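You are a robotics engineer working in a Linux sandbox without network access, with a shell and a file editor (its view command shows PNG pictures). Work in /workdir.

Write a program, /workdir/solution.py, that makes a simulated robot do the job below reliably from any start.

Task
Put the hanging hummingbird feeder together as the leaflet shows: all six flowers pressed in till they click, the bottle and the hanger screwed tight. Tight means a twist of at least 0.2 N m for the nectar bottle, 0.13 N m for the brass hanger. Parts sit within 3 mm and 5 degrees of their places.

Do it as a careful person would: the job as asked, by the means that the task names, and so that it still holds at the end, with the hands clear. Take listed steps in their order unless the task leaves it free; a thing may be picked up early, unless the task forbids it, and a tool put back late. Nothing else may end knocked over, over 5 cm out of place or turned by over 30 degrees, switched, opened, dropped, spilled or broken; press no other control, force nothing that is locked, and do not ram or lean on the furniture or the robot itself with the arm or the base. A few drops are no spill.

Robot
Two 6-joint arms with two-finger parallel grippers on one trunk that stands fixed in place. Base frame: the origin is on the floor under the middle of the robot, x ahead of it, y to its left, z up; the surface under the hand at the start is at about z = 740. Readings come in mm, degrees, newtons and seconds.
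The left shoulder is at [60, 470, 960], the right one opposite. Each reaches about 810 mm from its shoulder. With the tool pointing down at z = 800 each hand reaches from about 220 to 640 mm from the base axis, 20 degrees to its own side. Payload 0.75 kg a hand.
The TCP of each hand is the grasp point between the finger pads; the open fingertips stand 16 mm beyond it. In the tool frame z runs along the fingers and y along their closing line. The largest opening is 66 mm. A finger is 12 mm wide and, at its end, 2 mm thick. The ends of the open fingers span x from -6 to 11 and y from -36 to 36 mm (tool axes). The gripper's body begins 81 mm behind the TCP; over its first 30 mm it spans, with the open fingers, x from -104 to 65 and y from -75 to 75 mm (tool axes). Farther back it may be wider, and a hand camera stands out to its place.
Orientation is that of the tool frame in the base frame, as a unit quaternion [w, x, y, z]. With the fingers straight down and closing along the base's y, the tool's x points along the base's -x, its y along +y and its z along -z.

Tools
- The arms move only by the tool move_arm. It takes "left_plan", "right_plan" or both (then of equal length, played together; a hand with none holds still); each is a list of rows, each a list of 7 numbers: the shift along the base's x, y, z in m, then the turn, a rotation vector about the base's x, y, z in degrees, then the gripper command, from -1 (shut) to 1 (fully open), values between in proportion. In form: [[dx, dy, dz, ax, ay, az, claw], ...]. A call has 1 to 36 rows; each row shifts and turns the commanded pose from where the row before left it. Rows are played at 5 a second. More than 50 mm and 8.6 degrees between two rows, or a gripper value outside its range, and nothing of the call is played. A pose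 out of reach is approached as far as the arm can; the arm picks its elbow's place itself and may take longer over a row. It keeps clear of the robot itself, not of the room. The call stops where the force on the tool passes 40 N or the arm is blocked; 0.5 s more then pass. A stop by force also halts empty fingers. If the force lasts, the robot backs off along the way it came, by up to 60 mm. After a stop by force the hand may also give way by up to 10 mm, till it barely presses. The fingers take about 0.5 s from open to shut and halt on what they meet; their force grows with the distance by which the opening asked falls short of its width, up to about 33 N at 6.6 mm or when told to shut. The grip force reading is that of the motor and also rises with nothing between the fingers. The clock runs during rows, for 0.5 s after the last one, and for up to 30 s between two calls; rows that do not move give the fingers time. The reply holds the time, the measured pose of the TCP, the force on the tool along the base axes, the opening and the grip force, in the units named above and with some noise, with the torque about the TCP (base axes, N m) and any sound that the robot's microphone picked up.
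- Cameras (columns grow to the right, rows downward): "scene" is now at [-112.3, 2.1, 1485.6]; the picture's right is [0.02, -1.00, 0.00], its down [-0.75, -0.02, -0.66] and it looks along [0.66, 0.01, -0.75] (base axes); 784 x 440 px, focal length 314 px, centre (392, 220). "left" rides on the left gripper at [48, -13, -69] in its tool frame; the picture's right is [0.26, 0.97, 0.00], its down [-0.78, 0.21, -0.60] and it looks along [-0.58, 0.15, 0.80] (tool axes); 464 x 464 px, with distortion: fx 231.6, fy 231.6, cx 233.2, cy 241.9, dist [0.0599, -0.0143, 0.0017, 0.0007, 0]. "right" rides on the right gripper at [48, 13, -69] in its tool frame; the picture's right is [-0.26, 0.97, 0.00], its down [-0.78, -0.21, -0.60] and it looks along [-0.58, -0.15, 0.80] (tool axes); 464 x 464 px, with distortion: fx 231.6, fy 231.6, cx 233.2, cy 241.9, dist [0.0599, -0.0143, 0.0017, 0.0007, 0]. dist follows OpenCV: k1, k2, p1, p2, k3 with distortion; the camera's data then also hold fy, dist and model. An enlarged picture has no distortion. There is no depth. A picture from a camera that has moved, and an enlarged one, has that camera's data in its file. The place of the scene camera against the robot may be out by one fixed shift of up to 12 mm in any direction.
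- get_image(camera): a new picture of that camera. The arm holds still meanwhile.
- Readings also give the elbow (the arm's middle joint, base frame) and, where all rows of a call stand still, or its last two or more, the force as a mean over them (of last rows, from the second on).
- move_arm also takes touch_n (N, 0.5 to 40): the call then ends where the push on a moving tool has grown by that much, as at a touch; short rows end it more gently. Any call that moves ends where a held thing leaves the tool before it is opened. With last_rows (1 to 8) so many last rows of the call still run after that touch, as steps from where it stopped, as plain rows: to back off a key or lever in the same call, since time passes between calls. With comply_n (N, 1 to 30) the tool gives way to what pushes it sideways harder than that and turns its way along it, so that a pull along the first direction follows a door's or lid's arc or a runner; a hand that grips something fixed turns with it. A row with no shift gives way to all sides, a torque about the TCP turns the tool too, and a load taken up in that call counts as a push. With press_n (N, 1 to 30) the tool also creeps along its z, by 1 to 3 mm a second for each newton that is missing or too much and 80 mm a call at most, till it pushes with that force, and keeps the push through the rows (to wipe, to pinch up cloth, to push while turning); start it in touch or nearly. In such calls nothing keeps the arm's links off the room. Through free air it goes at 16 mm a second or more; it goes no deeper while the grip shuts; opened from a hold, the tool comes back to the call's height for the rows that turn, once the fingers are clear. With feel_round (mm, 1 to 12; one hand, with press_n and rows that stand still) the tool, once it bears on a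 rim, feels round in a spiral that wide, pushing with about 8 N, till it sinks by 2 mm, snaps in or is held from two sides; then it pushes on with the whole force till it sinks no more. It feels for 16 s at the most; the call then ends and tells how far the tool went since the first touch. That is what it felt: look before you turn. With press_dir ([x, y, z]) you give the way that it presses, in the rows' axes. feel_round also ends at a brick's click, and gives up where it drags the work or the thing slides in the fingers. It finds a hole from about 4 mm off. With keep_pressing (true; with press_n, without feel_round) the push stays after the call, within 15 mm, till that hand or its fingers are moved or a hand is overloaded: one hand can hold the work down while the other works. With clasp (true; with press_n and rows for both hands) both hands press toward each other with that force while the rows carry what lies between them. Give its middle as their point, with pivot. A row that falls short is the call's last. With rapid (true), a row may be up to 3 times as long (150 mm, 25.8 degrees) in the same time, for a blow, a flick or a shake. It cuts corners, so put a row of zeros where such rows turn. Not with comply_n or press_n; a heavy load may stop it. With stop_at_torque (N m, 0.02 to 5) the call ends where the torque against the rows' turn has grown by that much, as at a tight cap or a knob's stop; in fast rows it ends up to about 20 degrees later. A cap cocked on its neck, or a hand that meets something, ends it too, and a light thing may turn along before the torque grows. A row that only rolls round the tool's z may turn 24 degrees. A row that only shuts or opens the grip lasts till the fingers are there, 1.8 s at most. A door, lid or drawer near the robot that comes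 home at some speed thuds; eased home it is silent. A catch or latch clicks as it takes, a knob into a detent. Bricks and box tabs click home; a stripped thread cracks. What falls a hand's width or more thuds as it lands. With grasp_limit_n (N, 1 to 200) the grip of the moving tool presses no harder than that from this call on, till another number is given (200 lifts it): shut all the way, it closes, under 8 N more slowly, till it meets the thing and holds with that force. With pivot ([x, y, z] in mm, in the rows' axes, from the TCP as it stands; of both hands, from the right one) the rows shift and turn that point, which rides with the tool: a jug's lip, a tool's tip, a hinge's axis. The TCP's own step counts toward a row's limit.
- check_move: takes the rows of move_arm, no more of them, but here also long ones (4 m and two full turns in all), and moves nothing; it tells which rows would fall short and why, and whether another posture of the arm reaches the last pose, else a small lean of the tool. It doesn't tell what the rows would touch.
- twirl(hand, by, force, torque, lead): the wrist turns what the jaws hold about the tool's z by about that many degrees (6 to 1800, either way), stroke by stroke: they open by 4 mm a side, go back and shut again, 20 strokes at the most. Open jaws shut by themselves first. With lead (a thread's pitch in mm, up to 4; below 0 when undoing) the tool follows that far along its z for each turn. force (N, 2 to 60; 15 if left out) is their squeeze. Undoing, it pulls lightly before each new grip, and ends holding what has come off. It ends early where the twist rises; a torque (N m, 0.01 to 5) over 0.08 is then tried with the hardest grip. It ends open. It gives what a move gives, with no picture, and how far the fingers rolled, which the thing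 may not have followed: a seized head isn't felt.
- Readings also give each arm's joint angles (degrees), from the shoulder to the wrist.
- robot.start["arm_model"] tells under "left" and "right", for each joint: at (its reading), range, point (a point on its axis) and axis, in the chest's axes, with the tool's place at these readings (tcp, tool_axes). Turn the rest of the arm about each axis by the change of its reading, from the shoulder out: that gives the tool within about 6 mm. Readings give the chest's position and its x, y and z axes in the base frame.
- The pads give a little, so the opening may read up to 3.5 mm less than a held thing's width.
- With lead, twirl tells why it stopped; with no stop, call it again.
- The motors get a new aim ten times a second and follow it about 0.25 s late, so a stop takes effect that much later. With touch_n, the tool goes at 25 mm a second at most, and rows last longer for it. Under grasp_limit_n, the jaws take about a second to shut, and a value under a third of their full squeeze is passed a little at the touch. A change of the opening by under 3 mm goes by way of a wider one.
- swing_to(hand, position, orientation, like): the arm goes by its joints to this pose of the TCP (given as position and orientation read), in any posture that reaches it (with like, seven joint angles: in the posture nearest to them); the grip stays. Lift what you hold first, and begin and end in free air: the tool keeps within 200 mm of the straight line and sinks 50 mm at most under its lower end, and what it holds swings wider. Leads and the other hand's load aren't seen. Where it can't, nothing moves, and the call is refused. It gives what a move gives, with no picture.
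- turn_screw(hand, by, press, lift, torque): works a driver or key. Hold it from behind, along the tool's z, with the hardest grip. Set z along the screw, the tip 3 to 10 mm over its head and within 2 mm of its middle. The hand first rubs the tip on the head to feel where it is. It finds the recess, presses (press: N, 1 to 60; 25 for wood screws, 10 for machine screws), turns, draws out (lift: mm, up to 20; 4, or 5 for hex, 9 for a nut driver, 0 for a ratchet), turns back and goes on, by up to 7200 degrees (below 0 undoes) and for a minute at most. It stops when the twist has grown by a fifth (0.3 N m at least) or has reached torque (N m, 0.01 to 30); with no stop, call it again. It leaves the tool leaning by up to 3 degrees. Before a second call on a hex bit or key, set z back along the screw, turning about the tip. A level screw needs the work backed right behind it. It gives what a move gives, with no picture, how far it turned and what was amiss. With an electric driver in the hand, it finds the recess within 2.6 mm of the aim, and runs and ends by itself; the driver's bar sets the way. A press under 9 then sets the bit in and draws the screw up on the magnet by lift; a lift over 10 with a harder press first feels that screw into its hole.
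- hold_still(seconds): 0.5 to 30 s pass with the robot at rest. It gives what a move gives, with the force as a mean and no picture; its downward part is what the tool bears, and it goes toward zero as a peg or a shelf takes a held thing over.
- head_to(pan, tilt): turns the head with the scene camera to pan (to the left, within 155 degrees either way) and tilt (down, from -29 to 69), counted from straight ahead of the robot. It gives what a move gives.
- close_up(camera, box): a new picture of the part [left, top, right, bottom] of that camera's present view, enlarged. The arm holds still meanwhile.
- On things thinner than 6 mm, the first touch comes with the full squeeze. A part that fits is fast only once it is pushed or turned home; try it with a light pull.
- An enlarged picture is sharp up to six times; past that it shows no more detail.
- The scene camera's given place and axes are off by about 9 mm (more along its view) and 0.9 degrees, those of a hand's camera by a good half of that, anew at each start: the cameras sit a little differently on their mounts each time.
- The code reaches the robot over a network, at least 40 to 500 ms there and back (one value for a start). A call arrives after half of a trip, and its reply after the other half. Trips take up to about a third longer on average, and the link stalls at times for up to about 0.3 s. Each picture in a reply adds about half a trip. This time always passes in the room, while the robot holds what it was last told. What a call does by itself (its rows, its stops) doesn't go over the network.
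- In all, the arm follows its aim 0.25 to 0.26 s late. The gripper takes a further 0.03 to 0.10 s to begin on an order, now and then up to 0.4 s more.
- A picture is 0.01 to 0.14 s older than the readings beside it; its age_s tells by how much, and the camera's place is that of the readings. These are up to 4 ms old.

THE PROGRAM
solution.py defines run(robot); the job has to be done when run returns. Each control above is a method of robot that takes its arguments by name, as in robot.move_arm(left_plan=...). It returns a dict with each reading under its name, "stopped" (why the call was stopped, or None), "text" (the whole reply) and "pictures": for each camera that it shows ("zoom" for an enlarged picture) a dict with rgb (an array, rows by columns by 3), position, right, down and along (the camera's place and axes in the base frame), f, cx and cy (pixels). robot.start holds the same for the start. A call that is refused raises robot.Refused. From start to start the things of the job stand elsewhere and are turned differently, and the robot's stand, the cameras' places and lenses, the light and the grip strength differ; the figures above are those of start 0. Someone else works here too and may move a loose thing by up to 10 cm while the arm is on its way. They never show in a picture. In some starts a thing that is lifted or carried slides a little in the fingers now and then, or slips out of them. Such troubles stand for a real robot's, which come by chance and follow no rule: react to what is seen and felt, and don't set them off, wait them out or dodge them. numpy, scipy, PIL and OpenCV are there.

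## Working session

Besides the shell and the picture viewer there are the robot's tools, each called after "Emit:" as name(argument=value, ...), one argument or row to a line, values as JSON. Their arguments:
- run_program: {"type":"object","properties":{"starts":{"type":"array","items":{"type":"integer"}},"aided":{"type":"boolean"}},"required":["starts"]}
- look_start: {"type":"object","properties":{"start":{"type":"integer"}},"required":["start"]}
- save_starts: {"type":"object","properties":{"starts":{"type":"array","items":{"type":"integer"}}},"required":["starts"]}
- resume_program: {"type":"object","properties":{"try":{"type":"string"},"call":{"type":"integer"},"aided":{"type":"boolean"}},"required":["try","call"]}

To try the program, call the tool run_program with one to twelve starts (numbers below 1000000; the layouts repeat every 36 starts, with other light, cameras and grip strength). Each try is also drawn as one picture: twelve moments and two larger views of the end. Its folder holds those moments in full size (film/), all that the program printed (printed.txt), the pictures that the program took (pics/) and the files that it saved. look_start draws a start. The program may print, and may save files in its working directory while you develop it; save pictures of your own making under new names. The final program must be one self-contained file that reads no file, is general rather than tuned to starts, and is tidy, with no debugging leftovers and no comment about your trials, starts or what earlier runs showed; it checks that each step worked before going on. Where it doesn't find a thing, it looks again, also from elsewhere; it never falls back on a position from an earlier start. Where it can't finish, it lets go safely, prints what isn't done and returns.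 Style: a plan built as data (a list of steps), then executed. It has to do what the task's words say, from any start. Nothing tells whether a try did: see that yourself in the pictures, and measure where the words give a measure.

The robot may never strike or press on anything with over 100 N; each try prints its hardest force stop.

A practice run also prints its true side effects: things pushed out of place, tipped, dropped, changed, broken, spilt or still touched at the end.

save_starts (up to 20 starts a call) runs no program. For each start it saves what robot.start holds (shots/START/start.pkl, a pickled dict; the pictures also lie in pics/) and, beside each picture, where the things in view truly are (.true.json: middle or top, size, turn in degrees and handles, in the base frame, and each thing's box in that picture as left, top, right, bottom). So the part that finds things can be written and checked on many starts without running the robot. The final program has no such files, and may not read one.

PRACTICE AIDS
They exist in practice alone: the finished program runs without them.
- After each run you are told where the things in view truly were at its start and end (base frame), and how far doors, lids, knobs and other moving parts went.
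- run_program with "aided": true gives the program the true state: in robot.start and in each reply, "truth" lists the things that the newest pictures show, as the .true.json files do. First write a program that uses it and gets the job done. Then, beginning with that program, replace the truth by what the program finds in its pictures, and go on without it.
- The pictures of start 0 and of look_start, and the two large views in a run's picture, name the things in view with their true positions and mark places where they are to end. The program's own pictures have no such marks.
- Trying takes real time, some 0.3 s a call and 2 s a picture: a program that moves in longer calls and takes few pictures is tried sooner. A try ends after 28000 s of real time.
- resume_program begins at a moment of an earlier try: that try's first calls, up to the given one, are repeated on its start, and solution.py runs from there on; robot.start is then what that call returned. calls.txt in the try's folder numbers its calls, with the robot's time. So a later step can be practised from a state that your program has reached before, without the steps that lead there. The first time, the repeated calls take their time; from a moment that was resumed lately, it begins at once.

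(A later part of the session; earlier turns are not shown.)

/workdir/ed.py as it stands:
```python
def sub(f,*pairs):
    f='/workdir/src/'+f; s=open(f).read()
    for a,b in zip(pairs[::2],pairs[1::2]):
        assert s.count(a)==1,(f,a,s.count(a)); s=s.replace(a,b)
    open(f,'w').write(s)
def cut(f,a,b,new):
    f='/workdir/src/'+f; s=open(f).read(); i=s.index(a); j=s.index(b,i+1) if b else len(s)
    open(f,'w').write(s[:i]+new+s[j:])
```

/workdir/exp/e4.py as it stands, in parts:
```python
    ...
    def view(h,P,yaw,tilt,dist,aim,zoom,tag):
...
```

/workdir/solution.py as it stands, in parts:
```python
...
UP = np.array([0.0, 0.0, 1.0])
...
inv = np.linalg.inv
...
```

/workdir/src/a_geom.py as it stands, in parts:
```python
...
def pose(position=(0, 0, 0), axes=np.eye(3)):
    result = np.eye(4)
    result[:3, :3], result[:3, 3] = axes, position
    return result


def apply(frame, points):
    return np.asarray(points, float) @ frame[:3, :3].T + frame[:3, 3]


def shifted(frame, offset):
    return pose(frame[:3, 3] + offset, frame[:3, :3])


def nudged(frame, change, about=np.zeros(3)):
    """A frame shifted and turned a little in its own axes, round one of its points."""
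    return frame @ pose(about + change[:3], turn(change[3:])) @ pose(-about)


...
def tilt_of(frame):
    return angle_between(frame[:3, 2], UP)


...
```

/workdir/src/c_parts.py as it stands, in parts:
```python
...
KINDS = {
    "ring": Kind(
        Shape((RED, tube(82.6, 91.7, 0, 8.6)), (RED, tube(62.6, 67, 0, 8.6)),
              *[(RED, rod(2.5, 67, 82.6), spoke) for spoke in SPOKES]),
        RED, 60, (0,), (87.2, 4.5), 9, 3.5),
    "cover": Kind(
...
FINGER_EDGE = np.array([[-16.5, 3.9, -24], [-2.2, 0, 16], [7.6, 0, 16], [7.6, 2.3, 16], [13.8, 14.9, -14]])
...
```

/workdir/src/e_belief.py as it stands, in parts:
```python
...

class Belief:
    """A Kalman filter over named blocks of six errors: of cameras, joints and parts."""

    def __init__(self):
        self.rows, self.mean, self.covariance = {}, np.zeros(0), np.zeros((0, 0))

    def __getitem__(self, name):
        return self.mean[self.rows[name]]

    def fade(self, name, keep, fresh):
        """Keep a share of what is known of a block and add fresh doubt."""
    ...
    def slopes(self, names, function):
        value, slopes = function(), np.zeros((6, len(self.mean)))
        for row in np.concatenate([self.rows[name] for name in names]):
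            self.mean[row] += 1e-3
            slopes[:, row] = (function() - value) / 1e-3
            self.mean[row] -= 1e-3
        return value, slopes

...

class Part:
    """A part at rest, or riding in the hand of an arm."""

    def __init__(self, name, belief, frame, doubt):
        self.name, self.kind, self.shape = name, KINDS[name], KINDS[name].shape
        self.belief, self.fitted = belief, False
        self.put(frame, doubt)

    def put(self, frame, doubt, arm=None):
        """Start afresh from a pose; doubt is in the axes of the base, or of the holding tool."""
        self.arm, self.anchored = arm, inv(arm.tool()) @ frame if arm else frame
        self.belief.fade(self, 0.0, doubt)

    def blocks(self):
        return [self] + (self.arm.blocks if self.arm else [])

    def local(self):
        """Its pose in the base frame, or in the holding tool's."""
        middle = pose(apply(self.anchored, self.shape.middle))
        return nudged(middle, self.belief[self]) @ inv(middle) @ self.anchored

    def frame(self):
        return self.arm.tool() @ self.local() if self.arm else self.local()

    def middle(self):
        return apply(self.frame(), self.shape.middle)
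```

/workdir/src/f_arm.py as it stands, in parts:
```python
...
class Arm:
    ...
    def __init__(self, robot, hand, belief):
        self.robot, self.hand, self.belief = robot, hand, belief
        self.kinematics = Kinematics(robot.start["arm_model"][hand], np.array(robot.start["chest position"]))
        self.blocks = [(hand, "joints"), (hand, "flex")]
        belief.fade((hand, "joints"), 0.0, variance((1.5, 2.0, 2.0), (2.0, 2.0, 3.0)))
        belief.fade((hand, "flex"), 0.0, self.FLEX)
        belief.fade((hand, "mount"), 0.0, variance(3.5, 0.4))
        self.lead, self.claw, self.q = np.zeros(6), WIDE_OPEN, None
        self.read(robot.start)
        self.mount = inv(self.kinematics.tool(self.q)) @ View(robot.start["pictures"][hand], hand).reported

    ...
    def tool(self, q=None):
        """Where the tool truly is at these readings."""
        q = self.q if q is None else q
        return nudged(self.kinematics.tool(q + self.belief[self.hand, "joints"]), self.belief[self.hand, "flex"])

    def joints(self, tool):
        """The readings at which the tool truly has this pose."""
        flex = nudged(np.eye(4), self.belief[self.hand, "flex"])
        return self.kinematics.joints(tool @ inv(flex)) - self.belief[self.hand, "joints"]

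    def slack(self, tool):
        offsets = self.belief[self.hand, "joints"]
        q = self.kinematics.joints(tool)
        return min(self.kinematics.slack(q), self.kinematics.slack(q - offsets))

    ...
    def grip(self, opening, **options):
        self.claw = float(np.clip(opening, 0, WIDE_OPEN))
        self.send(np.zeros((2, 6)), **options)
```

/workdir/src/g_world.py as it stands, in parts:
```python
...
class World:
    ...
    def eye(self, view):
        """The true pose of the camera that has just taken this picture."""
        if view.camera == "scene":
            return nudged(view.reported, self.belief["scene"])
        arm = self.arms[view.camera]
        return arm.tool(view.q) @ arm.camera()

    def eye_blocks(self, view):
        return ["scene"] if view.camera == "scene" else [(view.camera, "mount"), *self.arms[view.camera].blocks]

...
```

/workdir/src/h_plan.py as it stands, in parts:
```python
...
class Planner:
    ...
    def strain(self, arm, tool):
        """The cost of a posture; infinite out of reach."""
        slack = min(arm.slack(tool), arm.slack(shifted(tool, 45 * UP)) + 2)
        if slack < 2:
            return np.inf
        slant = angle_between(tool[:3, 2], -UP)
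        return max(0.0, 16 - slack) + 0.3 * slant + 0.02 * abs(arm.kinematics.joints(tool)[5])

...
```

```bash
cd /workdir && cat src/g_world.py
```

```text
# ----------------------------------------------------------------- the table

class Slab(NamedTuple):
    """A raised flat on the table: the pose of its top, its half sizes and its corner radius."""
    top: np.ndarray
    half: tuple
    rounding: float = 0.0

    def aside(self, points):
        beyond = abs(apply(inv(self.top), points)[..., :2]) - self.half
        return norm(np.maximum(beyond, 0), axis=-1) + np.minimum(beyond.max(-1), 0) - self.rounding

    def distance(self, points):
        gaps = np.stack([self.aside(points), points[..., 2] - self.top[2, 3]], -1)
        return norm(np.maximum(gaps, 0), axis=-1) + np.minimum(gaps.max(-1), 0)


BOARD = ((0, 0, 9), (130, 120))
BLOCKS = [((-58, -75, 21), (64, 41)), ((77, 62, 25), (31, 31))]
BARS = [((52, 0, 19), (7, 100)), ((-52, 0, 19), (7, 100))]
BLOCK_HOLES = np.array([(x, y, 21) for x in (-104, -58, -12) for y in (-97, -53)] + [(77, 62, 25)], float)
ROBOT_DECK = Slab(pose((0, 0, 835)), (195, 700))
CELL = 3.0
MAP = grid(*(np.arange(low, high, CELL) for low, high in WORKSPACE.T), [TABLE])[:, :, 0]


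class World:
    """What the cameras have shown of the table and the parts on it."""

    ZOOM = 4

    def __init__(self, robot):
        self.robot, self.belief = robot, Belief()
        self.arms = {hand: Arm(robot, hand, self.belief) for hand in HANDS}
        self.parts, self.slabs, self.holes, self.gains = [], [], [], {}
        self.room = np.zeros(MAP.shape[:2])
        self.belief.fade("scene", 0.0, variance(8.0, 0.7))

    # cameras

    def eye(self, view):
        """The true pose of the camera that has just taken this picture."""
        if view.camera == "scene":
            return nudged(view.reported, self.belief["scene"])
        arm = self.arms[view.camera]
        return arm.tool(view.q) @ arm.camera()

    def eye_blocks(self, view):
        return ["scene"] if view.camera == "scene" else [(view.camera, "mount"), *self.arms[view.camera].blocks]

    def develop(self, picture, camera):
        """A view with its white balance taken from the wood, and the fingers masked."""
        view = View(picture, camera, self.gains.get(camera, 1.0))
        arm = self.arms.get(camera)
        if arm:
            view.q = arm.kinematics.joints(view.reported @ inv(arm.mount))
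            view.block_fingers(inv(arm.camera()), arm.opening)
        if camera not in self.gains:
            rgb, shown = self.overhead(view, 0)
            rgb = rgb[shown & (rgb.max(2) > 70)]
            warmth = rgb[:, 0] / (rgb[:, 2] + 1)
            wood = rgb[(warmth > np.percentile(warmth, 45)) & (warmth < np.percentile(warmth, 80))]
            self.gains[camera] = WOOD / np.median(wood, axis=0)
            view.rgb *= np.float32(self.gains[camera])
        return view

    def hand_view(self, arm):
        return self.develop(self.robot.get_image(camera=arm.hand)["pictures"][arm.hand], arm.hand)

    def scene_view(self):
        """The whole table, pieced together from enlarged pictures."""
        whole = View(self.robot.get_image(camera="scene")["pictures"]["scene"], "scene")
        corners = np.r_[grid(*WORKSPACE.T, [TABLE]).reshape(-1, 3), [[*WORKSPACE[1] * (0.95, 0), TABLE + 170]]]
        pixels = whole.project(apply(inv(self.eye(whole)), corners))
        tile = whole.size // self.ZOOM
        counts = np.minimum(np.ceil(np.ptp(pixels, axis=0) / tile), self.ZOOM).astype(int)
        first = np.clip((pixels.min(0) + pixels.max(0) - counts * tile) // 2, 0, whole.size - counts * tile)
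        tiles = [[self.robot.close_up(camera="scene", box=[*map(float, corner), *map(float, corner + tile)])
                  ["pictures"]["zoom"] for corner in column]
                 for column in first + grid(*map(range, counts)) * tile]
        rgb = np.hstack([np.vstack([piece["rgb"] for piece in column]) for column in tiles])
        return self.develop(dict(tiles[0][0], rgb=rgb), "scene")

    def overhead(self, view, height):
        """The picture as seen from straight above, true at a height over the table."""
        points = apply(inv(self.eye(view)), MAP + UP * height)
        pixels = view.project(points)
        return view.sample(pixels), view.shows(pixels) & (points[..., 2] > 50)

    def find_fingers(self, arm, view):
        fit = view.find_fingers(inv(arm.camera()), arm.opening)
        return fit.support > 0.6 and self.belief.learn_fit(
            [(arm.hand, "mount")], lambda: inv(arm.camera()), fit, np.zeros(3), variance(0.25, 0.2))

    # boards and free room

    def find_boards(self, view):
        rgb, shown = self.overhead(view, BOARD[0][2])
        coloured = np.max([likeness(rgb, colour) for colour in (RED, GREEN, YELLOW)], axis=0) > 0
        grey = np.clip((rgb[..., 2] / (rgb.max(2) + 1) - 0.74) / 0.08, -1, 1) * (shown & ~coloured)
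        grey = np.pad(np.where(rgb.max(2) < 60, 0, grey), 30).astype(np.float32)
        patch = grid(*[np.arange(-64, 65) * CELL] * 2, [0])[:, :, 0]
        yaws, scores = np.arange(-90, 90, 1.5), []
        for yaw in yaws:
            aside = Slab(pose(axes=about_z(yaw)), BOARD[1]).aside(patch)
            template = np.select([aside < -15, aside < 0, aside < 12], [0.3, 1, -1], 0)
            scores.append(cv2.matchTemplate(grey, (template / abs(template).sum()).astype(np.float32), cv2.TM_CCORR))
        scores, self.slabs, self.holes = np.array(scores), [], []
        middles = MAP[34:-34, 34:-34]
        while scores.max() > 0.4:
            k, i, j = np.unravel_index(scores.argmax(), scores.shape)
            scores[:, norm(middles - middles[i, j], axis=2) < 220] = 0
            frames = [pose(middles[i, j], about_z(yaws[k] + quarter)) for quarter in range(0, 360, 90)]
            holes = [self.dark_holes(view, frame) for frame in frames]
            frame = frames[np.argmax(holes) if max(holes) > 2 else 0]
            holders = BLOCKS if max(holes) > 2 else BARS
            self.slabs += [Slab(frame @ pose(top), half) for top, half in [BOARD, *holders]]
            if holders is BLOCKS:
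                self.holes += [Slab(frame @ pose((x, y, BOARD[0][2])), (0, 0), radius)
                               for (x, y, _), radius in zip(BLOCK_HOLES, [8] * 6 + [17])]

    def dark_holes(self, view, board):
        """How many round dark spots lie where a board with this pose has its small holes."""
        near = grid(*[np.arange(-12, 13, 1.5)] * 2, [0]).reshape(-1, 3)
        rim = np.array([about_z(angle)[:, 0] * 7.5 for angle in range(0, 360, 45)])
        light = [view.sample(view.project(apply(inv(self.eye(view)) @ board, BLOCK_HOLES[:6, None] + near + offset)))
                 .min(2) for offset in [np.zeros(3), *rim]]
        return int(((np.min(light[1:], axis=0) - 1.6 * light[0]).max(1) > 10).sum())

    def find_room(self, view):
        """How far each place is from the table's edge and from things that are not parts or boards."""
        rgb, shown = self.overhead(view, 0)
        wood = np.max([likeness(rgb, colour) for colour in (RED, GREEN, YELLOW, WHITE, DARK)], axis=0) < 0
        pixels = view.project(apply(inv(self.eye(view)), MAP))
        known = (view.cast(self.things(view), pixels)[2] >= 0).reshape(wood.shape)
        for slab in self.slabs:
            known |= slab.aside(MAP) < 10
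        foreign = ~(wood | ndimage.binary_dilation(known, iterations=4)) | ~shown
        foreign = ndimage.binary_opening(np.pad(foreign, 3, constant_values=True), iterations=2)
        self.room = CELL * ndimage.distance_transform_edt(~foreign)[3:-3, 3:-3]

    def floor(self, points, margin=0.0):
        """The height of what a thing would stand on at these places."""
        slabs = self.slabs + [Slab(part.frame() @ pose(UP * 4), (0, 0), part.shape.radius)
                              for part in self.parts if part.fitted and part.name == "cover"]
        heights = [np.where(slab.aside(points) < margin, slab.top[2, 3], TABLE) for slab in slabs]
        floor = np.max([np.full(points.shape[:-1], TABLE), *heights], axis=0)
        for hole in self.holes:
            floor[hole.aside(points) < -margin] = hole.top[2, 3]
        return floor

    def lowered(self, shape, frame, along=UP):
        """The frame slid along a direction till the part rests."""
        for _ in range(3):
            hull = apply(frame, shape.hull)
            frame = shifted(frame, along / along[2] * (self.floor(hull) - hull[:, 2]).max())
        return frame

    def rest_doubt(self, shape, frame, aside):
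        """The doubt about a part that was lowered; it is larger where it may lean on an edge."""
        hull = apply(frame, shape.hull)
        feet = hull[hull[:, 2] < hull[:, 2].min() + 2]
        if np.ptp([self.floor(feet, -5), self.floor(feet, 5)]) > 1:
            return variance((aside, aside, 5), (5, 5, 30))
        if 10 < tilt_of(frame) < 170:
            return variance((aside, aside, 1), (6, 6, 30))
        return variance((aside, aside, 0.4), (0.4, 0.4, 30))

    # parts

    def things(self, view, but=None):
        eye = inv(self.eye(view))
        return [(part.shape, eye @ part.frame()) for part in self.parts if part is not but]

    def take_in(self, view, part, fit):
        middle = apply(fit.frame, part.shape.middle)
        error = 0.2 + 0.3 / view.scale(middle)
        ray = middle @ fit.frame[:3, :3] * error / part.shape.extent
        blur = variance(0.5 * error, np.degrees(error / part.shape.extent) * np.array([1, 1, 2]))
        blur[:3, :3] += np.outer(ray, ray)
        return self.belief.learn_fit(self.eye_blocks(view) + part.blocks(),
                                     lambda: inv(self.eye(view)) @ part.frame(), fit, part.shape.middle, blur)

    def best_fit(self, view, kind, guess, doubt, reach, others):
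        """The best of the fits from as many turns about the axis as the doubt calls for."""
        turns = [0.0]
        if kind.period and doubt[5, 5] > 10 ** 2:
            turns = np.arange(0, kind.period, kind.period / 4) - kind.period / 2
        return max((view.refine(kind.shape, guess @ pose(axes=about_z(angle)), doubt, reach, others)
                    for angle in turns), key=lambda fit: fit.support * fit.seen ** 0.3)

    def sight(self, view, part):
        """Correct the belief by the part's outline. True if seen, False if missed, None if out of view."""
        def predict():
            return inv(self.eye(view)) @ part.frame()

        guess, shape, others = predict(), part.shape, self.things(view, part)
        middle = apply(guess, shape.middle)
        if middle[2] < 25 or shape.extent * view.scale(middle) < 8 or len(view.outline(shape, guess, others)[0]) < 14:
            return None
        doubt = self.belief.doubt(self.eye_blocks(view) + part.blocks(),
                                  lambda: difference(guess, predict(), shape.middle))
        reach = 1.5 + 2.5 * np.sqrt(np.trace(doubt[:3, :3]))
        if part.kind.count > 1 and reach > 30:
            return None
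        if reach > 5:
            guess, _ = view.match(shape, guess, reach, others)
        reach = min(reach, 2 + shape.extent / 12)
        fit = self.best_fit(view, part.kind, guess, 2 * doubt + variance(0.5, 0.5), reach, others)
        return fit.support > 0.55 and fit.seen > 10 and self.take_in(view, part, fit)

    def observe(self, view):
        """Sight all parts, the large ones first."""
        return {part: self.sight(view, part) for part in sorted(self.parts, key=lambda part: -part.shape.extent)}

    def candidates(self, view, name, tilt, seed, reach, but=None):
        """(quality, name, pose at rest, fit) for a kind of part that lies at one tilt near a pixel."""
        kind, eye, others = KINDS[name], self.eye(view), self.things(view, but)
        ray, shape = eye[:3, :3] @ view.rays(seed)[0], kind.shape
        mark = UP * [profile[:, 1].mean() for colour, profile, _ in shape.bodies if colour == kind.colour][-1]
        matches = []
        for yaw in range(0, 360, 24) if tilt % 180 else np.arange(0, kind.period or 1, 30):
            axes = about_z(yaw) @ turn((tilt, 0, 0))
            frame = self.lowered(shape, pose(eye[:3, 3] + 100 * ray - axes @ mark, axes), ray)
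            matches.append(view.match(shape, inv(eye) @ frame, reach, others))
        for frame, score in sorted(matches, key=lambda match: -match[1])[:2 if tilt % 180 else 1]:
            if score > 0.3:
                frame = self.lowered(shape, eye @ frame, eye[:3, :3] @ apply(frame, shape.middle))
                own = np.kron(np.eye(2), frame[:3, :3])
                doubt = own.T @ (self.rest_doubt(shape, frame, 6.0) + variance(1.0, 0.7)) @ own
                fit = self.best_fit(view, kind, inv(eye) @ frame, doubt, 2 + shape.extent / 10, others)
                yield view.quality(shape, fit, others) * (1.0 if tilt == 0 else 0.87), name, frame, fit

    def explain(self, view, names, seed, reach):
        """Candidates for a patch: standing parts first, and lying ones unless it is plain already."""
        found = []
        for rank in range(4):
            for name in names:
                for tilt in KINDS[name].rests[rank:rank + 1]:
                    found += self.candidates(view, name, tilt, seed, reach)
            if max((quality for quality, *_ in found), default=0) > 0.68:
                break
        return found

    def missing(self):
        return [name for name, kind in KINDS.items() if sum(part.name == name for part in self.parts) < kind.count]

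    def patches(self, view, colour, within):
        """Middle (pixel), radius and area (mm) of each unexplained patch of a colour over the table."""
        eye = self.eye(view)
        mask = (likeness(cv2.blur(view.rgb, (3, 3)), colour) > 0.1) & (view.blocked == 0)
        explained = np.zeros_like(mask)
        if len(rows):
            explained[rows, columns] = view.cast(self.things(view), np.c_[columns, rows])[0] == colour
        mask &= ~ndimage.binary_dilation(explained, iterations=4)
        _, _, boxes, middles = cv2.connectedComponentsWithStats(mask.astype(np.uint8))
        for (_, _, *size, area), seed in zip(boxes[1:], middles[1:]):
            ray = eye[:3, :3] @ view.rays(seed)[0]
            if ray[2] < -0.15:
                places = [eye[:3, 3] + ray * (TABLE + height - eye[2, 3]) / ray[2] for height in (15, 120)]
                scale = view.scale(apply(inv(eye), places[0]))
                if any(within(place) for place in places[:2 if colour == RED else 1]) and area > 25:
                    yield seed, max(size) / 2 / scale, area / scale ** 2

    def detect(self, view, within=lambda place: ((place[:2] > WORKSPACE[0]) & (place[:2] < WORKSPACE[1])).all()):
        """Add the missing parts that this picture shows."""
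        for colour in (RED, GREEN, YELLOW):
            added = True
            while added and (names := [name for name in self.missing() if KINDS[name].colour == colour]):
                found, added = [], False
                for seed, radius, area in self.patches(view, colour, within):
                    likely = [name for name in names
                              if area > 6 * KINDS[name].shape.radius and radius < 4 * KINDS[name].shape.extent]
                    found += self.explain(view, likely, seed, radius + 4)
                for quality, name, frame, fit in sorted(found, key=lambda candidate: -candidate[0]):
                    if quality > 0.33 and name in self.missing():
                        added |= self.adopt(view, name, frame, fit)

    def adopt(self, view, name, rest, fit):
        """Make a part of a fit, unless it lies in one that is known."""
        shape, frame = KINDS[name].shape, self.eye(view) @ fit.frame
        spot = view.project(apply(fit.frame, shape.middle))
        for other in self.parts:
            apart = norm(view.project(apply(inv(self.eye(view)), other.middle())) - spot)
            if other.kind.colour == KINDS[name].colour and apart < 10 * view.scale(fit.frame[:3, 3]):
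                return False
            if np.mean(other.shape.distance(apply(inv(other.frame()) @ frame, shape.hull)) < -2) > 0.1:
                return False
        if tilt_of(rest) % 180 < 1 or tilt_of(rest) > 179:
            frame = pose(frame[:3, 3], swing(frame[:3, 2], rest[:3, 2]) @ frame[:3, :3])
        frame = self.lowered(shape, frame, apply(frame, shape.middle) - self.eye(view)[:3, 3])
        part = Part(name, self.belief, frame, self.rest_doubt(shape, frame, 40.0))
        if not self.take_in(view, part, fit):
            return False
        self.parts.append(part)
        return True
```

```bash
cd /workdir && cat src/h_plan.py; cat mk.py ed.py dv.py exp/rec.py t4.py t6.py
```

```text
# ------------------------------------------------------------------ planning

class Trouble(Exception):
    """A step did not go as it should; it may be tried again after a new look."""


@functools.cache
def gripper_points(opening):
    """Points on the skin of the hand in the tool frame, and the berth that each should be given."""
    fingers = [(x, side * (opening / 2 + y), 16 - back)
               for back in (0, 4, 8, 12, 17, 23, 30, 38, 47, 57, 68, 80) for side in (-1, 1)
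               for x in np.linspace(max(-2.2 - 0.36 * back, -28), min(7.6 + 0.21 * back, 28), 4)
               for y in np.linspace(0, min(2.3 + 0.42 * back, 36), 3)]
    camera = grid((36, 48, 60), np.linspace(-25, 25, 5), (-62, -75)).reshape(-1, 3)
    body = grid(np.linspace(-104, 65, 12), np.linspace(-75, 75, 11), (-81,)).reshape(-1, 3)
    rim = body[(abs(body[:, 1]) > 74) | (abs(body[:, 0] + 19.5) > 84)]
    points = np.r_[fingers, camera, body, rim - 30 * UP, rim - 70 * UP, rim * (0.5, 0.6, 1) - 140 * UP]
    return points, np.clip((-points[:, 2] - 20) / 10, 0, 5)


def grasp_frame(kind, spin, slant, side):
    """The tool in a part's frame, the fingers slanted against its axis."""
    radius, height = kind.grip
    height -= kind.sag * abs(np.sin(np.radians(slant)))
    bite = kind.bite + 3 * abs(np.sin(np.radians(slant)))
    return pose(axes=about_z(spin)) @ pose((0, side * radius, height), about_y(180 - slant)) @ pose(UP * bite - FINGERTIP)


class Grasp(NamedTuple):
    cost: float
    arm: Arm
    frame: np.ndarray
    spin: float
    slant: float
    side: int
    opening: float


class Goal(NamedTuple):
    """Where a part is to go: its pose there, the turns about its axis allowed, and the slant allowed."""
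    frame: np.ndarray
    turns: tuple = tuple(range(0, 360, 15))
    slant: float = 180.0
    onto: tuple = ()


class Planner:
    """Chooses grasps, places and paths that are in reach and clear of everything known."""

    TILTS = (0, 12, -12, 24, -24, 34, -34, 42, -42, 49, 60, 70, 80, 90)

    def __init__(self, world):
        self.world, self.site, self.fitter = world, None, None

    def obstacles(self, ignore=()):
        return [(part.shape, inv(part.frame())) for part in self.world.parts if part not in ignore and not part.arm]

    def gaps(self, points, berth, obstacles, slabs=True):
        """The least distance of these points from each thing nearby."""
        low = points[:, 2] < TABLE + 125
        gaps = [(points[:, 2] - berth).min() - TABLE] if slabs else []
        if slabs and low.any():
            gaps += [(slab.distance(points[low]) - berth[low]).min() for slab in [ROBOT_DECK, *self.world.slabs]]
        for shape, into in obstacles:
            local = apply(into, points)
            near = ((local - shape.middle) ** 2).sum(1) < (shape.extent + 30) ** 2
            if near.any():
                gaps.append((shape.distance(local[near]) - berth[near]).min())
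        return np.array(gaps + [100.0])

    def hand_gaps(self, tool, opening, obstacles):
        points, berth = gripper_points(round(opening))
        return self.gaps(apply(tool, points), berth, obstacles)

    def strain(self, arm, tool):
        """The cost of a posture; infinite out of reach."""
        slack = min(arm.slack(tool), arm.slack(shifted(tool, 45 * UP)) + 2)
        if slack < 2:
            return np.inf
        slant = angle_between(tool[:3, 2], -UP)
        return max(0.0, 16 - slack) + 0.3 * slant + 0.02 * abs(arm.kinematics.joints(tool)[5])

    def crowding(self, tool, opening, obstacles):
        """The cost of the things close to a pose of the hand; infinite if it would touch."""
        gaps = self.hand_gaps(tool, opening, obstacles)
        return np.inf if gaps.min() < 0.8 else 0.5 * (np.clip(7 - gaps, 0, 7) ** 2).sum()

    def grasps(self, part, arms):
        """The best few ways to take a part where it lies, for each arm and slant."""
        kind, frame, obstacles = part.kind, part.frame(), self.obstacles()
        up, tilt = frame[2, :3], tilt_of(frame)
        if 15 < tilt < 165:
            spins = [(heading(-up), tilt), (heading(up), -tilt)]
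        else:
            spins = [(spin, 0 if tilt < 90 else 180) for spin in range(0, 360, 15)]
        grasps = []
        for arm, (lean, side) in itertools.product(arms, itertools.product(self.TILTS, (1, -1)[:1 + bool(kind.grip[0])])):
            options = []
            for spin, slope in spins:
                slant = wrap(slope + lean)
                grasp = grasp_frame(kind, spin, slant, side)
                options.append((self.strain(arm, frame @ grasp), spin, slant, grasp))
            best = {}
            for strain, spin, slant, grasp in sorted(options, key=lambda option: option[0]):
                for gap in (6.0, 3.5):
                    opening = min(WIDE_OPEN, kind.width + 2 * gap)
                    key = round(slant)
                    if strain + 6 - gap < (best[key].cost if key in best else np.inf):
                        cost = strain + 3 * (6 - gap) + self.crowding(frame @ grasp, opening, obstacles)
                        if cost < (best[key].cost if key in best else np.inf):
                            best[key] = Grasp(cost, arm, grasp, spin, slant, side, opening)
            grasps += best.values()
        return sorted(grasps, key=lambda grasp: grasp.cost)

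    def placing(self, part, arm, grasp, frames, limit=np.inf):
        """The cheapest of these poses of a held part, as (cost, pose); grasp is the tool in its frame."""
        obstacles, best = self.obstacles([part]), (limit, None)
        options = [(self.strain(arm, frame @ grasp), frame) for frame in frames]
        for strain, frame in sorted(options, key=lambda option: option[0]):
            if strain < best[0]:
                cost = strain + self.crowding(frame @ grasp, min(WIDE_OPEN, part.kind.width + 8), obstacles)
                best = (cost, frame) if cost < best[0] else best
        return best if best[1] is not None else (np.inf, None)

    def goal_frames(self, goal):
        return [goal.frame @ pose(axes=about_z(angle)) for angle in goal.turns]

    def direct(self, part, grasps, goal):
        """The best grasp that serves both to pick the part and to bring it to its goal."""
        best = (np.inf, None)
        for grasp in grasps:
            if abs(grasp.slant) <= goal.slant and grasp.cost < best[0]:
                cost = grasp.cost + self.placing(part, grasp.arm, grasp.frame, self.goal_frames(goal))[0]
                best = (cost, grasp) if cost < best[0] else best
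        return best

    def free_spots(self, part, radius, ignore=()):
        """Level places with that much room, each with the room that is left over."""
        world, spots, room = self.world, MAP[::4, ::4].copy(), self.world.room[::4, ::4] - radius
        spots[..., 2] = world.floor(spots, 0)
        base = part.shape.radius + 8 if radius < 80 else radius
        level = (world.floor(spots, base) == world.floor(spots, -base)) & (spots[..., 2] < TABLE + 10)
        for slab in world.slabs:
            raised = slab.top[2, 3] > spots[..., 2] + 1
            room = np.minimum(room, np.where(raised, slab.aside(spots) - radius + 6, np.inf))
        for other in world.parts:
            if other is not part and other not in ignore:
                reach = other.shape.radius if tilt_of(other.frame()) < 15 else other.shape.extent
                room = np.minimum(room, norm(spots[..., :2] - other.middle()[:2], axis=2) - reach - radius)
        return spots[level & (room > 0)], room[level & (room > 0)]

    def relay(self, part, grasps):
        """A grasp and a pose on the table from where the fitting hand can take the part upright."""
        spots, room = self.free_spots(part, part.shape.radius + 14)
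        reach = norm(spots[:, :2] - self.fitter.kinematics.shoulder[:2], axis=1)
        costs = (np.clip(reach - 490, 0, None) * 0.3 + np.clip(reach - 560, 0, None) + np.clip(270 - reach, 0, None)
                 + 0.4 * np.clip(45 - room, 0, None) + 0.02 * norm(spots - part.middle(), axis=1))
        if self.site is not None:
            costs += 5 * np.clip(125 + part.shape.radius - norm(spots[:, :2] - self.site[:2], axis=1), 0, None)
        best, tilt = (np.inf, None, None), tilt_of(part.frame())
        leans = [(0, 0)] + [(lean, 2 * lean) for lean in (12, 24) if lean <= part.kind.rights] + [(90, 150)] * (tilt > 150)
        for grasp in grasps[:14]:
            span = norm(spots[:, :2] - grasp.arm.kinematics.shoulder[:2], axis=1)
            for lean, extra in leans:
                lean *= np.sign(grasp.slant)
                slope = abs(grasp.slant - lean)
                if slope > (50 if part.shape.height < 100 else 90):
                    continue
                within = np.flatnonzero(span < 585 + 200 * np.sin(np.radians(slope)))
                for index in within[np.argsort(costs[within])][:48:4]:
                    cost = grasp.cost + extra + costs[index]
                    if cost + 0.3 * slope < best[0]:
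                        frames = [self.world.lowered(part.shape, pose(
                            spots[index], about_z(yaw) @ about_y(lean) @ about_z(-grasp.spin))) for yaw in range(0, 360, 20)]
                        more, frame = self.placing(part, grasp.arm, grasp.frame, frames, best[0] - cost)
                        best = (cost + more, grasp, frame) if cost + more < best[0] else best
        return best

    def choose_site(self, basin):
        """The place for the feeder, with room for the ring, and the hand that will fit the parts."""
        small = [part for part in self.world.parts if part.shape.radius < 30]
        spots, room = self.free_spots(basin, 100, small)
        spots, room = np.r_[[basin.frame()[:3, 3]], spots], np.r_[20, room]
        costs = 0.3 * np.clip(30 - room, 0, None) + 0.03 * norm(spots - spots[0], axis=1) + 25 * (np.arange(len(spots)) > 0)
        for part in small:
            costs += 60 * (norm(spots[:, :2] - part.middle()[:2], axis=1) < 98 + part.shape.radius)
        options = []
        for arm in self.world.arms.values():
            reach = norm(spots[:, :2] - arm.kinematics.shoulder[:2], axis=1)
            total = costs + np.clip(reach - 490, 0, None) * 0.6 + np.clip(reach - 535, 0, None) * 5
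            total += np.clip(260 - reach, 0, None)
            options.append((total.min(), arm, spots[total.argmin()]))
        _, self.fitter, self.site = min(options, key=lambda option: option[0])

    def route(self, arm, goal, lift, berth=18.0):
        """Joint readings for a way up, across and down to a pose, no higher than need be."""
        start, obstacles = arm.tool(), self.obstacles()
        cargo = [apply(part.local(), part.shape.hull) for part in self.world.parts if part.arm is arm]
        rises = sorted(itertools.product(range(0, 281, 35), repeat=2), key=sum)
        best = (-np.inf, None)
        for first, last in rises:
            ends = [shifted(start, UP * (lift[0] + first)), shifted(goal, UP * (lift[1] + last))]
            if max(end[2, 3] for end in ends) > 1130 and best[1] is not None:
                continue
            up, down = arm.line(start, ends[0], 25), arm.line(ends[1], goal, 25)
            over = np.clip(arm.joints(ends[1]), *arm.kinematics.LIMITS.T)
            across, least = arm.arc(up[-1], over), np.inf
            for q in across[:-1]:
                tool = arm.tool(q)
                gaps = [self.hand_gaps(tool, arm.opening, obstacles)]
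                gaps += [self.gaps(apply(tool, hull), np.zeros(len(hull)), obstacles) for hull in cargo]
                least = min(least, np.concatenate(gaps).min())
                if least <= best[0]:
                    break
            if least > best[0]:
                best = (least, up + across + (down if lift[1] + last else []))
            if least > berth:
                break
        return best[1]
import glob,sys
def source(upto='z'): return ''.join(open(f).read() for f in sorted(glob.glob('/workdir/src/*.py')) if f.split('/')[-1][0]<=upto)
if __name__=='__main__':
    s=source()
    for f in sys.argv[1:]: s+='\n\n'+open(f).read()
    open('/workdir/solution.py','w').write(s)
def sub(f,*pairs):
    f='/workdir/src/'+f; s=open(f).read()
    for a,b in zip(pairs[::2],pairs[1::2]):
        assert s.count(a)==1,(f,a,s.count(a)); s=s.replace(a,b)
    open(f,'w').write(s)
def cut(f,a,b,new):
    f='/workdir/src/'+f; s=open(f).read(); i=s.index(a); j=s.index(b,i+1) if b else len(s)
    open(f,'w').write(s[:i]+new+s[j:])
import mk,pickle,glob,os,sys
from montage import montage
open('/workdir/tmp/lib_all.py','w').write(mk.source())
sys.path.insert(0,'/workdir/tmp')
from lib_all import *
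np.set_printoptions(precision=2,suppress=True,linewidth=200)
def load(run,name='log.pkl'): return pickle.load(open(sorted(glob.glob(f'/workdir/runs/{run}*/{name}'))[0],'rb'))
def overlay(v,items,crop=None,size=464):
    im=np.clip(v.rgb,0,255).astype(np.uint8)[:,:,::-1].copy(); o=np.zeros(2); k=1
    if crop is not None:
        uv=v.project(apply(crop[1],crop[0].hull)); c=(uv.min(0)+uv.max(0))/2; r=max((uv.max(0)-uv.min(0)).max()*.65,10); o=c-r; k=size/(2*r)
        im=cv2.warpAffine(im,np.array([[k,0,-o[0]*k],[0,k,-o[1]*k]]),(size,size),flags=cv2.INTER_CUBIC)
    for sh,fr in items:
        P,n,s=v.outline(sh,fr)
        for u in (v.project(apply(fr,P))-o)*k: cv2.circle(im,tuple(np.round(u*16).astype(int)),14,(255,0,0),-1,cv2.LINE_AA,4)
    return im
def log_of(run,s): return pickle.load(open(f'/workdir/runs/{run}_start{s}/log.pkl','rb'))['log']
def mosaic009(s):
    Z=[r['pictures']['zoom'] for n,k,r in log_of('009',s) if n=='close_up']
    return dict(Z[0],rgb=np.hstack([np.vstack([Z[2*i]['rgb'],Z[2*i+1]['rgb']]) for i in range(3)]))
import pickle
class Recorder:
    def __init__(s,robot): s.robot=robot; s.start=robot.start; s.Refused=robot.Refused; s.log=[('start',{},dict(robot.start))]
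    def __getattr__(s,n):
        def f(**k):
            r=getattr(s.robot,n)(**k); s.log.append((n,k,dict(r))); return r
        return f
from dv import *
import time,lib_all
class Fake:
    def __init__(s,L): s.start=L[0][2]
def truth(L):
    T={}
    for n,k,r in L:
        for t in r.get('truth',[]) if not isinstance(r.get('truth'),dict) else r['truth']['things']: T[t['name'],tuple(t['centre'])]=t
    return list(T.values())
def errs(W,T):
    o=[]
    for p in W.parts:
        t=min((t for t in T if p.name in t['name']),key=lambda t:norm(p.middle()-t['centre']))
        o.append(f"{p.name[:3]} {np.round(p.middle()-t['centre']).astype(int).tolist()} {tilt_of(p.frame()):.0f}/{t['tilt']}".replace(', ',','))
    return ' | '.join(o)
if __name__=='__main__':
  ims=[]
  for s in map(int,sys.argv[1:]):
    L=log_of('009',s); T=truth(L); W=World(Fake(L)); t0=time.time()
    Q=[]; ad=W.adopt
    def adopt(view,name,rest,fit):
        r=ad(view,name,rest,fit)
        if r: Q.append(f'{name[:3]} {fit.support:.2f}*{view.match(KINDS[name].shape,fit.frame,0,W.things(view,W.parts[-1]))[1]:.2f}')
        return r
    W.adopt=adopt
    v=W.develop(mosaic009(s),'scene'); W.find_boards(v); t1=time.time(); W.detect(v)
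    print(s,W.gains['scene'],[(np.round(b.top[:3,3]).tolist(),round(heading(b.top[:3,0]))) for b in W.slabs[::3]],len(W.slabs),'t',round(t1-t0,1),round(time.time()-t1,1),W.missing()); print(*Q)
    ims.append(cv2.resize(overlay(v,W.things(v))[100:750,300:1900],None,fx=.6,fy=.6,interpolation=cv2.INTER_AREA))
    t0=time.time()
    for n,k,r in L:
        if n=='move_arm':
            for a in W.arms.values(): a.read(r)
        if n=='get_image' and k['camera']!='scene':
            a=W.arms[k['camera']]; u=W.develop(r['pictures'][a.hand],a.hand); f=W.find_fingers(a,u)
            print(a.hand[0],int(f),''.join({True:p.name[0].upper(),False:p.name[0],None:'.'}[None if x is None else bool(x)] for p,x in W.observe(u).items()),end='  ')
    print('\n',errs(W,T),round(time.time()-t0,1)); print([W.belief[b].round(1).tolist() for b in('scene',('left','joints'),('right','joints'))])
  montage(ims,2,'tmp/m.png')
from t4 import *
import json
def truth_world(s):
    r=pickle.load(open(f'shots/{s}/start.pkl','rb')); T={}
    for c in('scene','left','right'):
        for t in json.load(open(f'shots/{s}/pics/000_{c}.true.json'))['things']: T[t['name'],tuple(t['centre'])]=t
    class R: start=r
    W=World(R); W.room[:]=np.minimum(MAP[...,0]-225,720-MAP[...,0])
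    for t in T.values():
        n=[k for k in KINDS if k in t['name'].split()]
        if n:
            ax=about_z(t['yaw'])@turn((t['tilt'],0,0)); W.parts.append(Part(n[0],W.belief,pose(t['centre']-ax@KINDS[n[0]].shape.middle,ax),variance(1,1)))
            if t['tilt']>15: W.parts[-1].anchored=W.lowered(KINDS[n[0]].shape,W.parts[-1].anchored)
        if 'right feeder' in t['name']: f=pose((*t['centre'][:2],740),about_z(t['yaw']+90)); W.slabs+=[Slab(f@pose(a),h) for a,h in [BOARD,*BLOCKS]]
    ring=[p for p in W.parts if p.name=='ring'][0]; f=pose((*ring.middle()[:2],740),ring.frame()[:3,:3]@about_z(90)); W.slabs+=[Slab(f@pose(a),h) for a,h in [BOARD,*BARS]]
    for p in W.parts:
        if tilt_of(p.frame())>15: p.anchored=W.lowered(p.shape,p.anchored)
    return W
if __name__=='__main__':
  for s in map(int,sys.argv[1:]):
    W=truth_world(s); P=Planner(W); t0=time.time(); basin=[p for p in W.parts if p.name=='basin'][0]; P.choose_site(basin); o=[]
    print(s,basin.middle()[:2].round(),'->',P.site.round(),P.fitter.hand,W.missing(),end=' ')
    for p in W.parts:
        z,sl=dict(basin=(0,50),ring=(8.5,25),cover=(28.5,25),flower=(22,25),bottle=(35,1),moat=(161,35),hanger=(187,1))[p.name]
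        G=P.grasps(p,W.arms.values()); c,g=P.direct(p,G,Goal(pose(P.site+UP*z),slant=sl))
        if g: o.append(f'{p.name[:3]}:{g.arm.hand[0]}{g.slant:.0f}({c:.0f})')
        else:
            c,g,f=P.relay(p,G); o.append(f'{p.name[:3]}:'+(f'{g.arm.hand[0].upper()}{g.slant:.0f}({c:.0f})>{norm(f[:2,3]-P.fitter.kinematics.shoulder[:2]):.0f}/{tilt_of(f):.0f}' if g else f'NONE{len(G)}'))
    print(*o,f'{time.time()-t0:.0f}s')
```

View /workdir/start0/pics/000_scene.png

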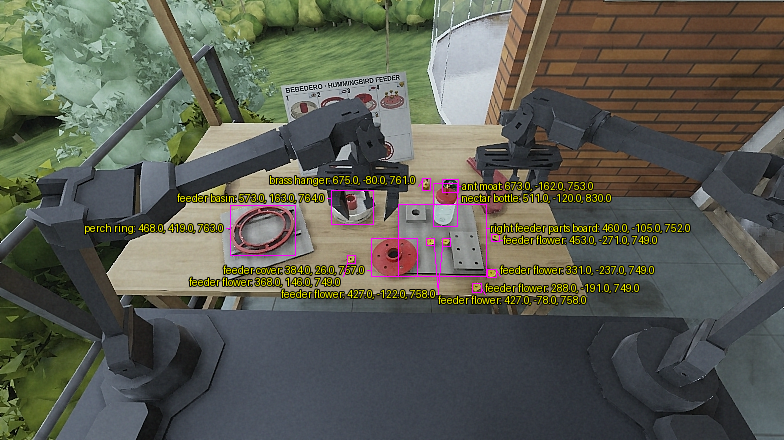

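```bash
cd /workdir && ls exp tmp | head -80; cat shots/0/pics/000_scene.true.json | head -c 5000; cat solution.py | tail -40
```

```text
exp:
base.py
e1.py
e2.py
e3.py
e4.py
rec.py
x1.py
x2.py

tmp:
a.txt
an2.txt
b.txt
cal.pkl
lib_all.py
m.png
m2.png
m3.png
prof
{"time_s": 0.0, "things": [{"name": "feeder basin", "centre": [573.0, 163.0, 764.0], "size": [134.0, 134.0, 48.0], "yaw": 83.0, "tilt": 0, "foot_top_z": [740.0, 788.0], "box": [331, 190, 373, 224]}, {"name": "perch ring", "centre": [468.0, 419.0, 763.0], "size": [184.0, 184.0, 9.0], "yaw": -66.0, "tilt": 0, "foot_top_z": [759.0, 768.0], "box": [230, 205, 295, 255]}, {"name": "feeder cover", "centre": [384.0, 26.0, 757.0], "size": [126.0, 126.0, 18.0], "yaw": 88.0, "tilt": 7, "foot_top_z": [740.0, 774.0], "box": [371, 238, 417, 276]}, {"name": "ant moat", "centre": [673.0, -162.0, 753.0], "size": [52.0, 52.0, 26.0], "yaw": 109.0, "tilt": 0, "foot_top_z": [740.0, 766.0], "box": [442, 179, 458, 192]}, {"name": "feeder flower", "centre": [368.0, 146.0, 749.0], "size": [23.0, 22.0, 18.0], "yaw": 33.0, "tilt": 0, "foot_top_z": [740.0, 758.0], "box": [347, 255, 355, 263]}, {"name": "feeder flower", "centre": [331.0, -237.0, 749.0], "size": [23.0, 22.0, 18.0], "yaw": -9.0, "tilt": 0, "foot_top_z": [740.0, 758.0], "box": [487, 269, 496, 277]}, {"name": "feeder flower", "centre": [427.0, -122.0, 758.0], "size": [23.0, 22.0, 18.0], "yaw": -4.0, "tilt": 0, "foot_top_z": [749.0, 767.0], "box": [442, 238, 450, 246]}, {"name": "feeder flower", "centre": [288.0, -191.0, 749.0], "size": [23.0, 22.0, 18.0], "yaw": -166.0, "tilt": 0, "foot_top_z": [740.0, 758.0], "box": [472, 283, 481, 292]}, {"name": "feeder flower", "centre": [427.0, -78.0, 758.0], "size": [23.0, 22.0, 18.0], "yaw": 158.0, "tilt": 0, "foot_top_z": [749.0, 767.0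], "box": [426, 238, 434, 245]}, {"name": "feeder flower", "centre": [453.0, -271.0, 749.0], "size": [23.0, 22.0, 18.0], "yaw": -78.0, "tilt": 0, "foot_top_z": [740.0, 758.0], "box": [491, 234, 499, 241]}, {"name": "nectar bottle", "centre": [511.0, -120.0, 830.0], "size": [58.0, 58.0, 162.0], "yaw": -3.0, "tilt": 0, "foot_top_z": [749.0, 911.0], "box": [433, 183, 457, 226]}, {"name": "brass hanger", "centre": [675.0, -80.0, 761.0], "size": [26.0, 26.0, 41.0], "yaw": -23.0, "tilt": 0, "foot_top_z": [740.0, 781.0], "box": [422, 178, 430, 190]}, {"name": "right feeder parts board", "centre": [460.0, -105.0, 752.0], "size": [240.0, 260.0, 25.0], "yaw": -90.0, "tilt": 0, "foot_top_z": [740.0, 765.0], "box": [398, 204, 486, 276]}]}        for _ in range(tries):
            q = self.step_to(goal, point)
            if self.follow(self.line(self.tool(), self.tool(q), step), settle=2):
                break
            miss = apply(goal, point) - apply(self.tool(), point)
            if norm(miss[:2]) < tolerance and abs(miss[2]) < 4.5:
                break
        return self.reply["stopped"]

    def grip(self, opening, **options):
        self.claw = float(np.clip(opening, 0, WIDE_OPEN))
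        self.send(np.zeros((2, 6)), **options)


import pickle
class Recorder:
    def __init__(s,robot): s.robot=robot; s.start=robot.start; s.Refused=robot.Refused; s.log=[('start',{},dict(robot.start))]
    def __getattr__(s,n):
        def f(**k):
            r=getattr(s.robot,n)(**k); s.log.append((n,k,dict(r))); return r
        return f


def run(robot):
    robot=Recorder(robot); B=Belief(); A={h:Arm(robot,h,B) for h in HANDS}; ctl=[]
    def park(a):
        s=1 if a.hand=='left' else -1
        a.follow(a.arc(a.q,a.joints(pose((270,s*540,1090),pointing_down(0)))))
    for a in A.values(): park(a)
    a=A['left']; rng=np.random.default_rng(1)
    for k in range(12):
        r=rng.uniform(300,540); az=rng.uniform(-35,10); z=[830,935][k%2]
        g=pose(np.array([60,470,z])+about_z(az)[:,0]*r,pointing_down(az+rng.uniform(-60,60)))
        a.follow(a.arc(a.q,a.joints(shifted(g,(0,0,70)))))
        for j,(dz,n) in enumerate(((22,2),(10,2),(0,3))):
            if j==1: g=shifted(g,np.r_[rng.normal(0,1.5,2),0])
            G=shifted(g,(0,0,dz))
            for t in range(n):
                q=a.step_to(G,FINGERTIP); q0=a.q; l0=a.lead; a.reach(G,tries=1); ctl.append((k,j,t,q-q0,a.q-q,l0,apply(a.tool(),FINGERTIP)-apply(G,FINGERTIP),norm(difference(G,a.tool())[3:])))
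    pickle.dump(dict(log=robot.log,ctl=ctl),open('log.pkl','wb'))
```

```bash
cd /workdir && df -h . | tail -1 && du -sh runs && python3 - <<'E'
from ed import *
cut('e_belief.py','class Part:',None,'''class Part:
    """A part at rest on the table, or riding on a carrier: an arm or another part."""

    def __init__(self, name, belief, frame, doubt):
        self.name, self.kind, self.shape = name, KINDS[name], KINDS[name].shape
        self.belief, self.fitted = belief, False
        self.put(frame, doubt)

    def put(self, frame, doubt, carrier=None):
        """Start afresh from a pose; doubt is in the axes of the carrier, or else of the base."""
        self.carrier, self.anchored = carrier, inv(carrier.frame()) @ frame if carrier else frame
        self.belief.fade(self, 0.0, doubt)

    def loosen(self, doubt):
        """Allow for its having moved."""
        self.belief.fade(self, 1.0, doubt)

    def blocks(self):
        return [self] + (self.carrier.blocks() if self.carrier else [])

    def root(self):
        """What it stands or moves with."""
        return self.carrier.root() if isinstance(self.carrier, Part) else self.carrier or self

    def local(self):
        """Its pose in the carrier's frame."""
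        middle = pose(apply(self.anchored, self.shape.middle))
        return nudged(middle, self.belief[self]) @ inv(middle) @ self.anchored

    def frame(self):
        return self.carrier.frame() @ self.local() if self.carrier else self.local()

    def middle(self):
        return apply(self.frame(), self.shape.middle)
''')
sub('e_belief.py','''class Belief:''','''def swivel(doubt, lever):
    """A covariance about one point, carried over to a point that lies this far from it."""
    carry = np.eye(6)
    carry[:3, 3:] = np.radians(np.cross(np.eye(3), lever).T)
    return carry @ doubt @ carry.T


class Belief:''')
sub('f_arm.py','''        self.blocks = [(hand, "joints"), (hand, "flex")]
''','','''    def joints(self, tool):
        """The readings''','''    def frame(self):
        return self.tool()

    def blocks(self):
        return [(self.hand, "joints"), (self.hand, "flex")]

    def joints(self, tool):
        """The readings''')
sub('g_world.py','*self.arms[view.camera].blocks]','*self.arms[view.camera].blocks()]',
'''            view.q = arm.kinematics''','''            arm.q = view.q = arm.kinematics''',
'''self.eye_blocks(view) + part.blocks(),
                                     lambda''','''self.eye_blocks(view) + part.blocks(),
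                                     lambda''')
sub('e_belief.py','for name in names]):','for name in dict.fromkeys(names)]):')
sub('h_plan.py','''for part in self.world.parts if part not in ignore and not part.arm]''','''for part in self.world.parts
                if part not in ignore and not isinstance(part.root(), Arm)]''',
'''[apply(part.local(), part.shape.hull) for part in self.world.parts if part.arm is arm]''',
'''[apply(inv(start) @ part.frame(), part.shape.hull) for part in self.world.parts if part.root() is arm]''',
'''        slack = min(arm.slack(tool), arm.slack(shifted(tool, 45 * UP)) + 2)
''','''        slack = min(arm.slack(tool), arm.slack(shifted(tool, 25 * UP)) + 2)
''',
'''                options.append((self.strain(arm, frame @ grasp), spin, slant, grasp))
''','''                lack = max(0.0, bottom + 2.5 - apply(frame @ grasp, FINGER_EDGE[:3] * (1, 0, 1))[:, 2].min()) * solid
                grasp = shifted(grasp, up * lack)
                options.append((self.strain(arm, frame @ grasp) + 2 * lack, spin, slant, grasp))
''',
'''        up, tilt = frame[2, :3], tilt_of(frame)
''','''        up, tilt = frame[2, :3], tilt_of(frame)
        bottom, solid = apply(frame, part.shape.hull)[:, 2].min(), not kind.grip[0]
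''')
E
sed -i 's/(0,50),ring/(0,50),ring/; s/flower=(22,25)/flower=(150,25)/' t6.py
python3 t6.py 0 1 2 3 4 5 6 7 8 9 10 11 12 17
```

```text
/dev/vda        252G  1.8G   80G   3% /
375M	runs
0 [573. 163.] -> [385. 650. 740.] left [] bas:l12(13) rin:l0(4) cov:l0(18) moa:R-34(74)>441/0 flo:l0(1) flo:R0(20)>489/0 flo:L42(53)>464/0 flo:R0(19)>489/0 flo:l24(26) flo:R0(21)>489/0 bot:R0(32)>462/0 han:NONE0 17s
1 [554. 301.] -> [554. 301. 740.] left [] bas:l0(1) rin:l0(4) cov:l0(11) moa:R0(32)>505/0 flo:l-24(40) flo:l0(1) flo:l0(2) flo:R34(54)>483/0 flo:R0(16)>505/0 flo:R0(18)>505/0 bot:L49(57)>394/0 han:L-24(58)>427/0 13s
2 [492. 288.] -> [492. 288. 740.] left [] bas:l0(1) rin:l0(4) cov:l0(8) moa:l24(35) flo:l0(1) flo:l0(1) flo:R0(22)>489/0 flo:R0(21)>489/0 flo:NONE0 flo:R0(31)>489/0 bot:l0(7) han:L-24(51)>328/0 15s
3 [429. 295.] -> [429. 295. 740.] left [] bas:l0(1) rin:l0(4) cov:l0(8) moa:l34(45) flo:R0(26)>495/0 flo:l0(1) flo:l-24(18) flo:l0(2) flo:l0(1) flo:l0(7) bot:L24(37)>500/0 han:NONE1 21s
4 [432. 295.] -> [432. 295. 740.] left [] bas:l0(1) rin:l0(4) cov:l0(8) moa:l0(3) flo:R34(50)>402/0 flo:R42(108)>392/0 flo:R34(50)>402/0 flo:R34(49)>393/0 flo:l0(3) flo:l0(9) bot:L24(37)>392/0 han:L24(45)>392/0 29s
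5 [418. 384.] -> [418. 384. 740.] left [] bas:l0(1) rin:l0(4) cov:l0(8) moa:l0(1) flo:R0(24)>489/0 flo:l0(8) flo:R0(23)>489/0 flo:l0(1) flo:l0(3) flo:l0(8) bot:l0(4) han:L34(62)>498/0 20s
6 [335. 188.] -> [335. 188. 740.] left [] bas:l0(1) rin:l0(4) cov:l0(11) moa:R34(87)>545/0 flo:NONE0 flo:R0(34)>451/0 flo:R0(34)>451/0 flo:R34(61)>528/0 flo:R12(40)>451/0 flo:R-34(101)>529/0 bot:l0(4) han:L42(70)>479/0 22s
7 [403. 221.] -> [403. 221. 740.] left [] bas:l0(1) rin:l0(4) cov:l0(14) moa:l24(27) flo:R0(33)>506/0 flo:l0(6) flo:l0(1) flo:R0(32)>506/0 flo:R-23(48)>420/0 flo:l0(3) bot:L34(41)>494/0 han:R42(84)>410/0 17s
8 [432. 111.] -> [432. 111. 740.] left [] bas:l0(1) rin:l0(4) cov:R0(262)>726/0 moa:r34(38) flo:R24(36)>427/0 flo:R0(29)>500/0 flo:l0(1) flo:R0(30)>500/0 flo:R0(31)>500/0 flo:R0(27)>500/0 bot:R24(47)>431/0 han:L12(41)>394/0 19s
9 [338. 168.] -> [433. 158. 740.] left [] bas:l0(1) rin:l0(4) cov:R0(504)>908/0 moa:l0(2) flo:l12(14) flo:l24(21) flo:R34(61)>431/0 flo:R0(37)>544/0 flo:R12(39)>534/0 flo:l0(1) bot:R0(42)>534/0 han:l0(31) 15s
10 [285. 280.] -> [285. 280. 740.] left [] bas:l0(1) rin:l0(5) cov:l0(10) moa:l0(8) flo:l24(27) flo:NONE0 flo:l0(2) flo:l12(12) flo:l0(2) flo:l0(1) bot:l0(4) han:R0(47)>513/0 16s
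11 [321. 236.] -> [321. 236. 740.] left [] bas:l0(1) rin:l0(4) cov:l0(8) moa:l0(11) flo:R0(39)>540/0 flo:R0(52)>540/0 flo:l24(25) flo:l12(9) flo:l-12(23) flo:R0(40)>540/0 bot:R34(56)>501/0 han:L-62(85)>493/24 19s
12 [397. 337.] -> [397. 337. 740.] left [] bas:l0(1) rin:l0(4) cov:l0(8) moa:l12(22) flo:l24(24) flo:l24(25) flo:L35(35)>323/0 flo:l24(29) flo:R12(34)>484/0 flo:l0(1) bot:L-56(41)>505/0 han:R0(39)>484/0 18s
17 [591. 186.] -> [457. 194. 740.] left [] bas:l12(13) rin:l0(4) cov:R0(142)>633/0 moa:l0(17) flo:R-34(61)>489/0 flo:R0(21)>489/0 flo:R0(19)>489/0 flo:R24(43)>489/0 flo:R12(25)>489/0 flo:NONE0 bot:l0(4) han:R0(31)>489/0 16s
```

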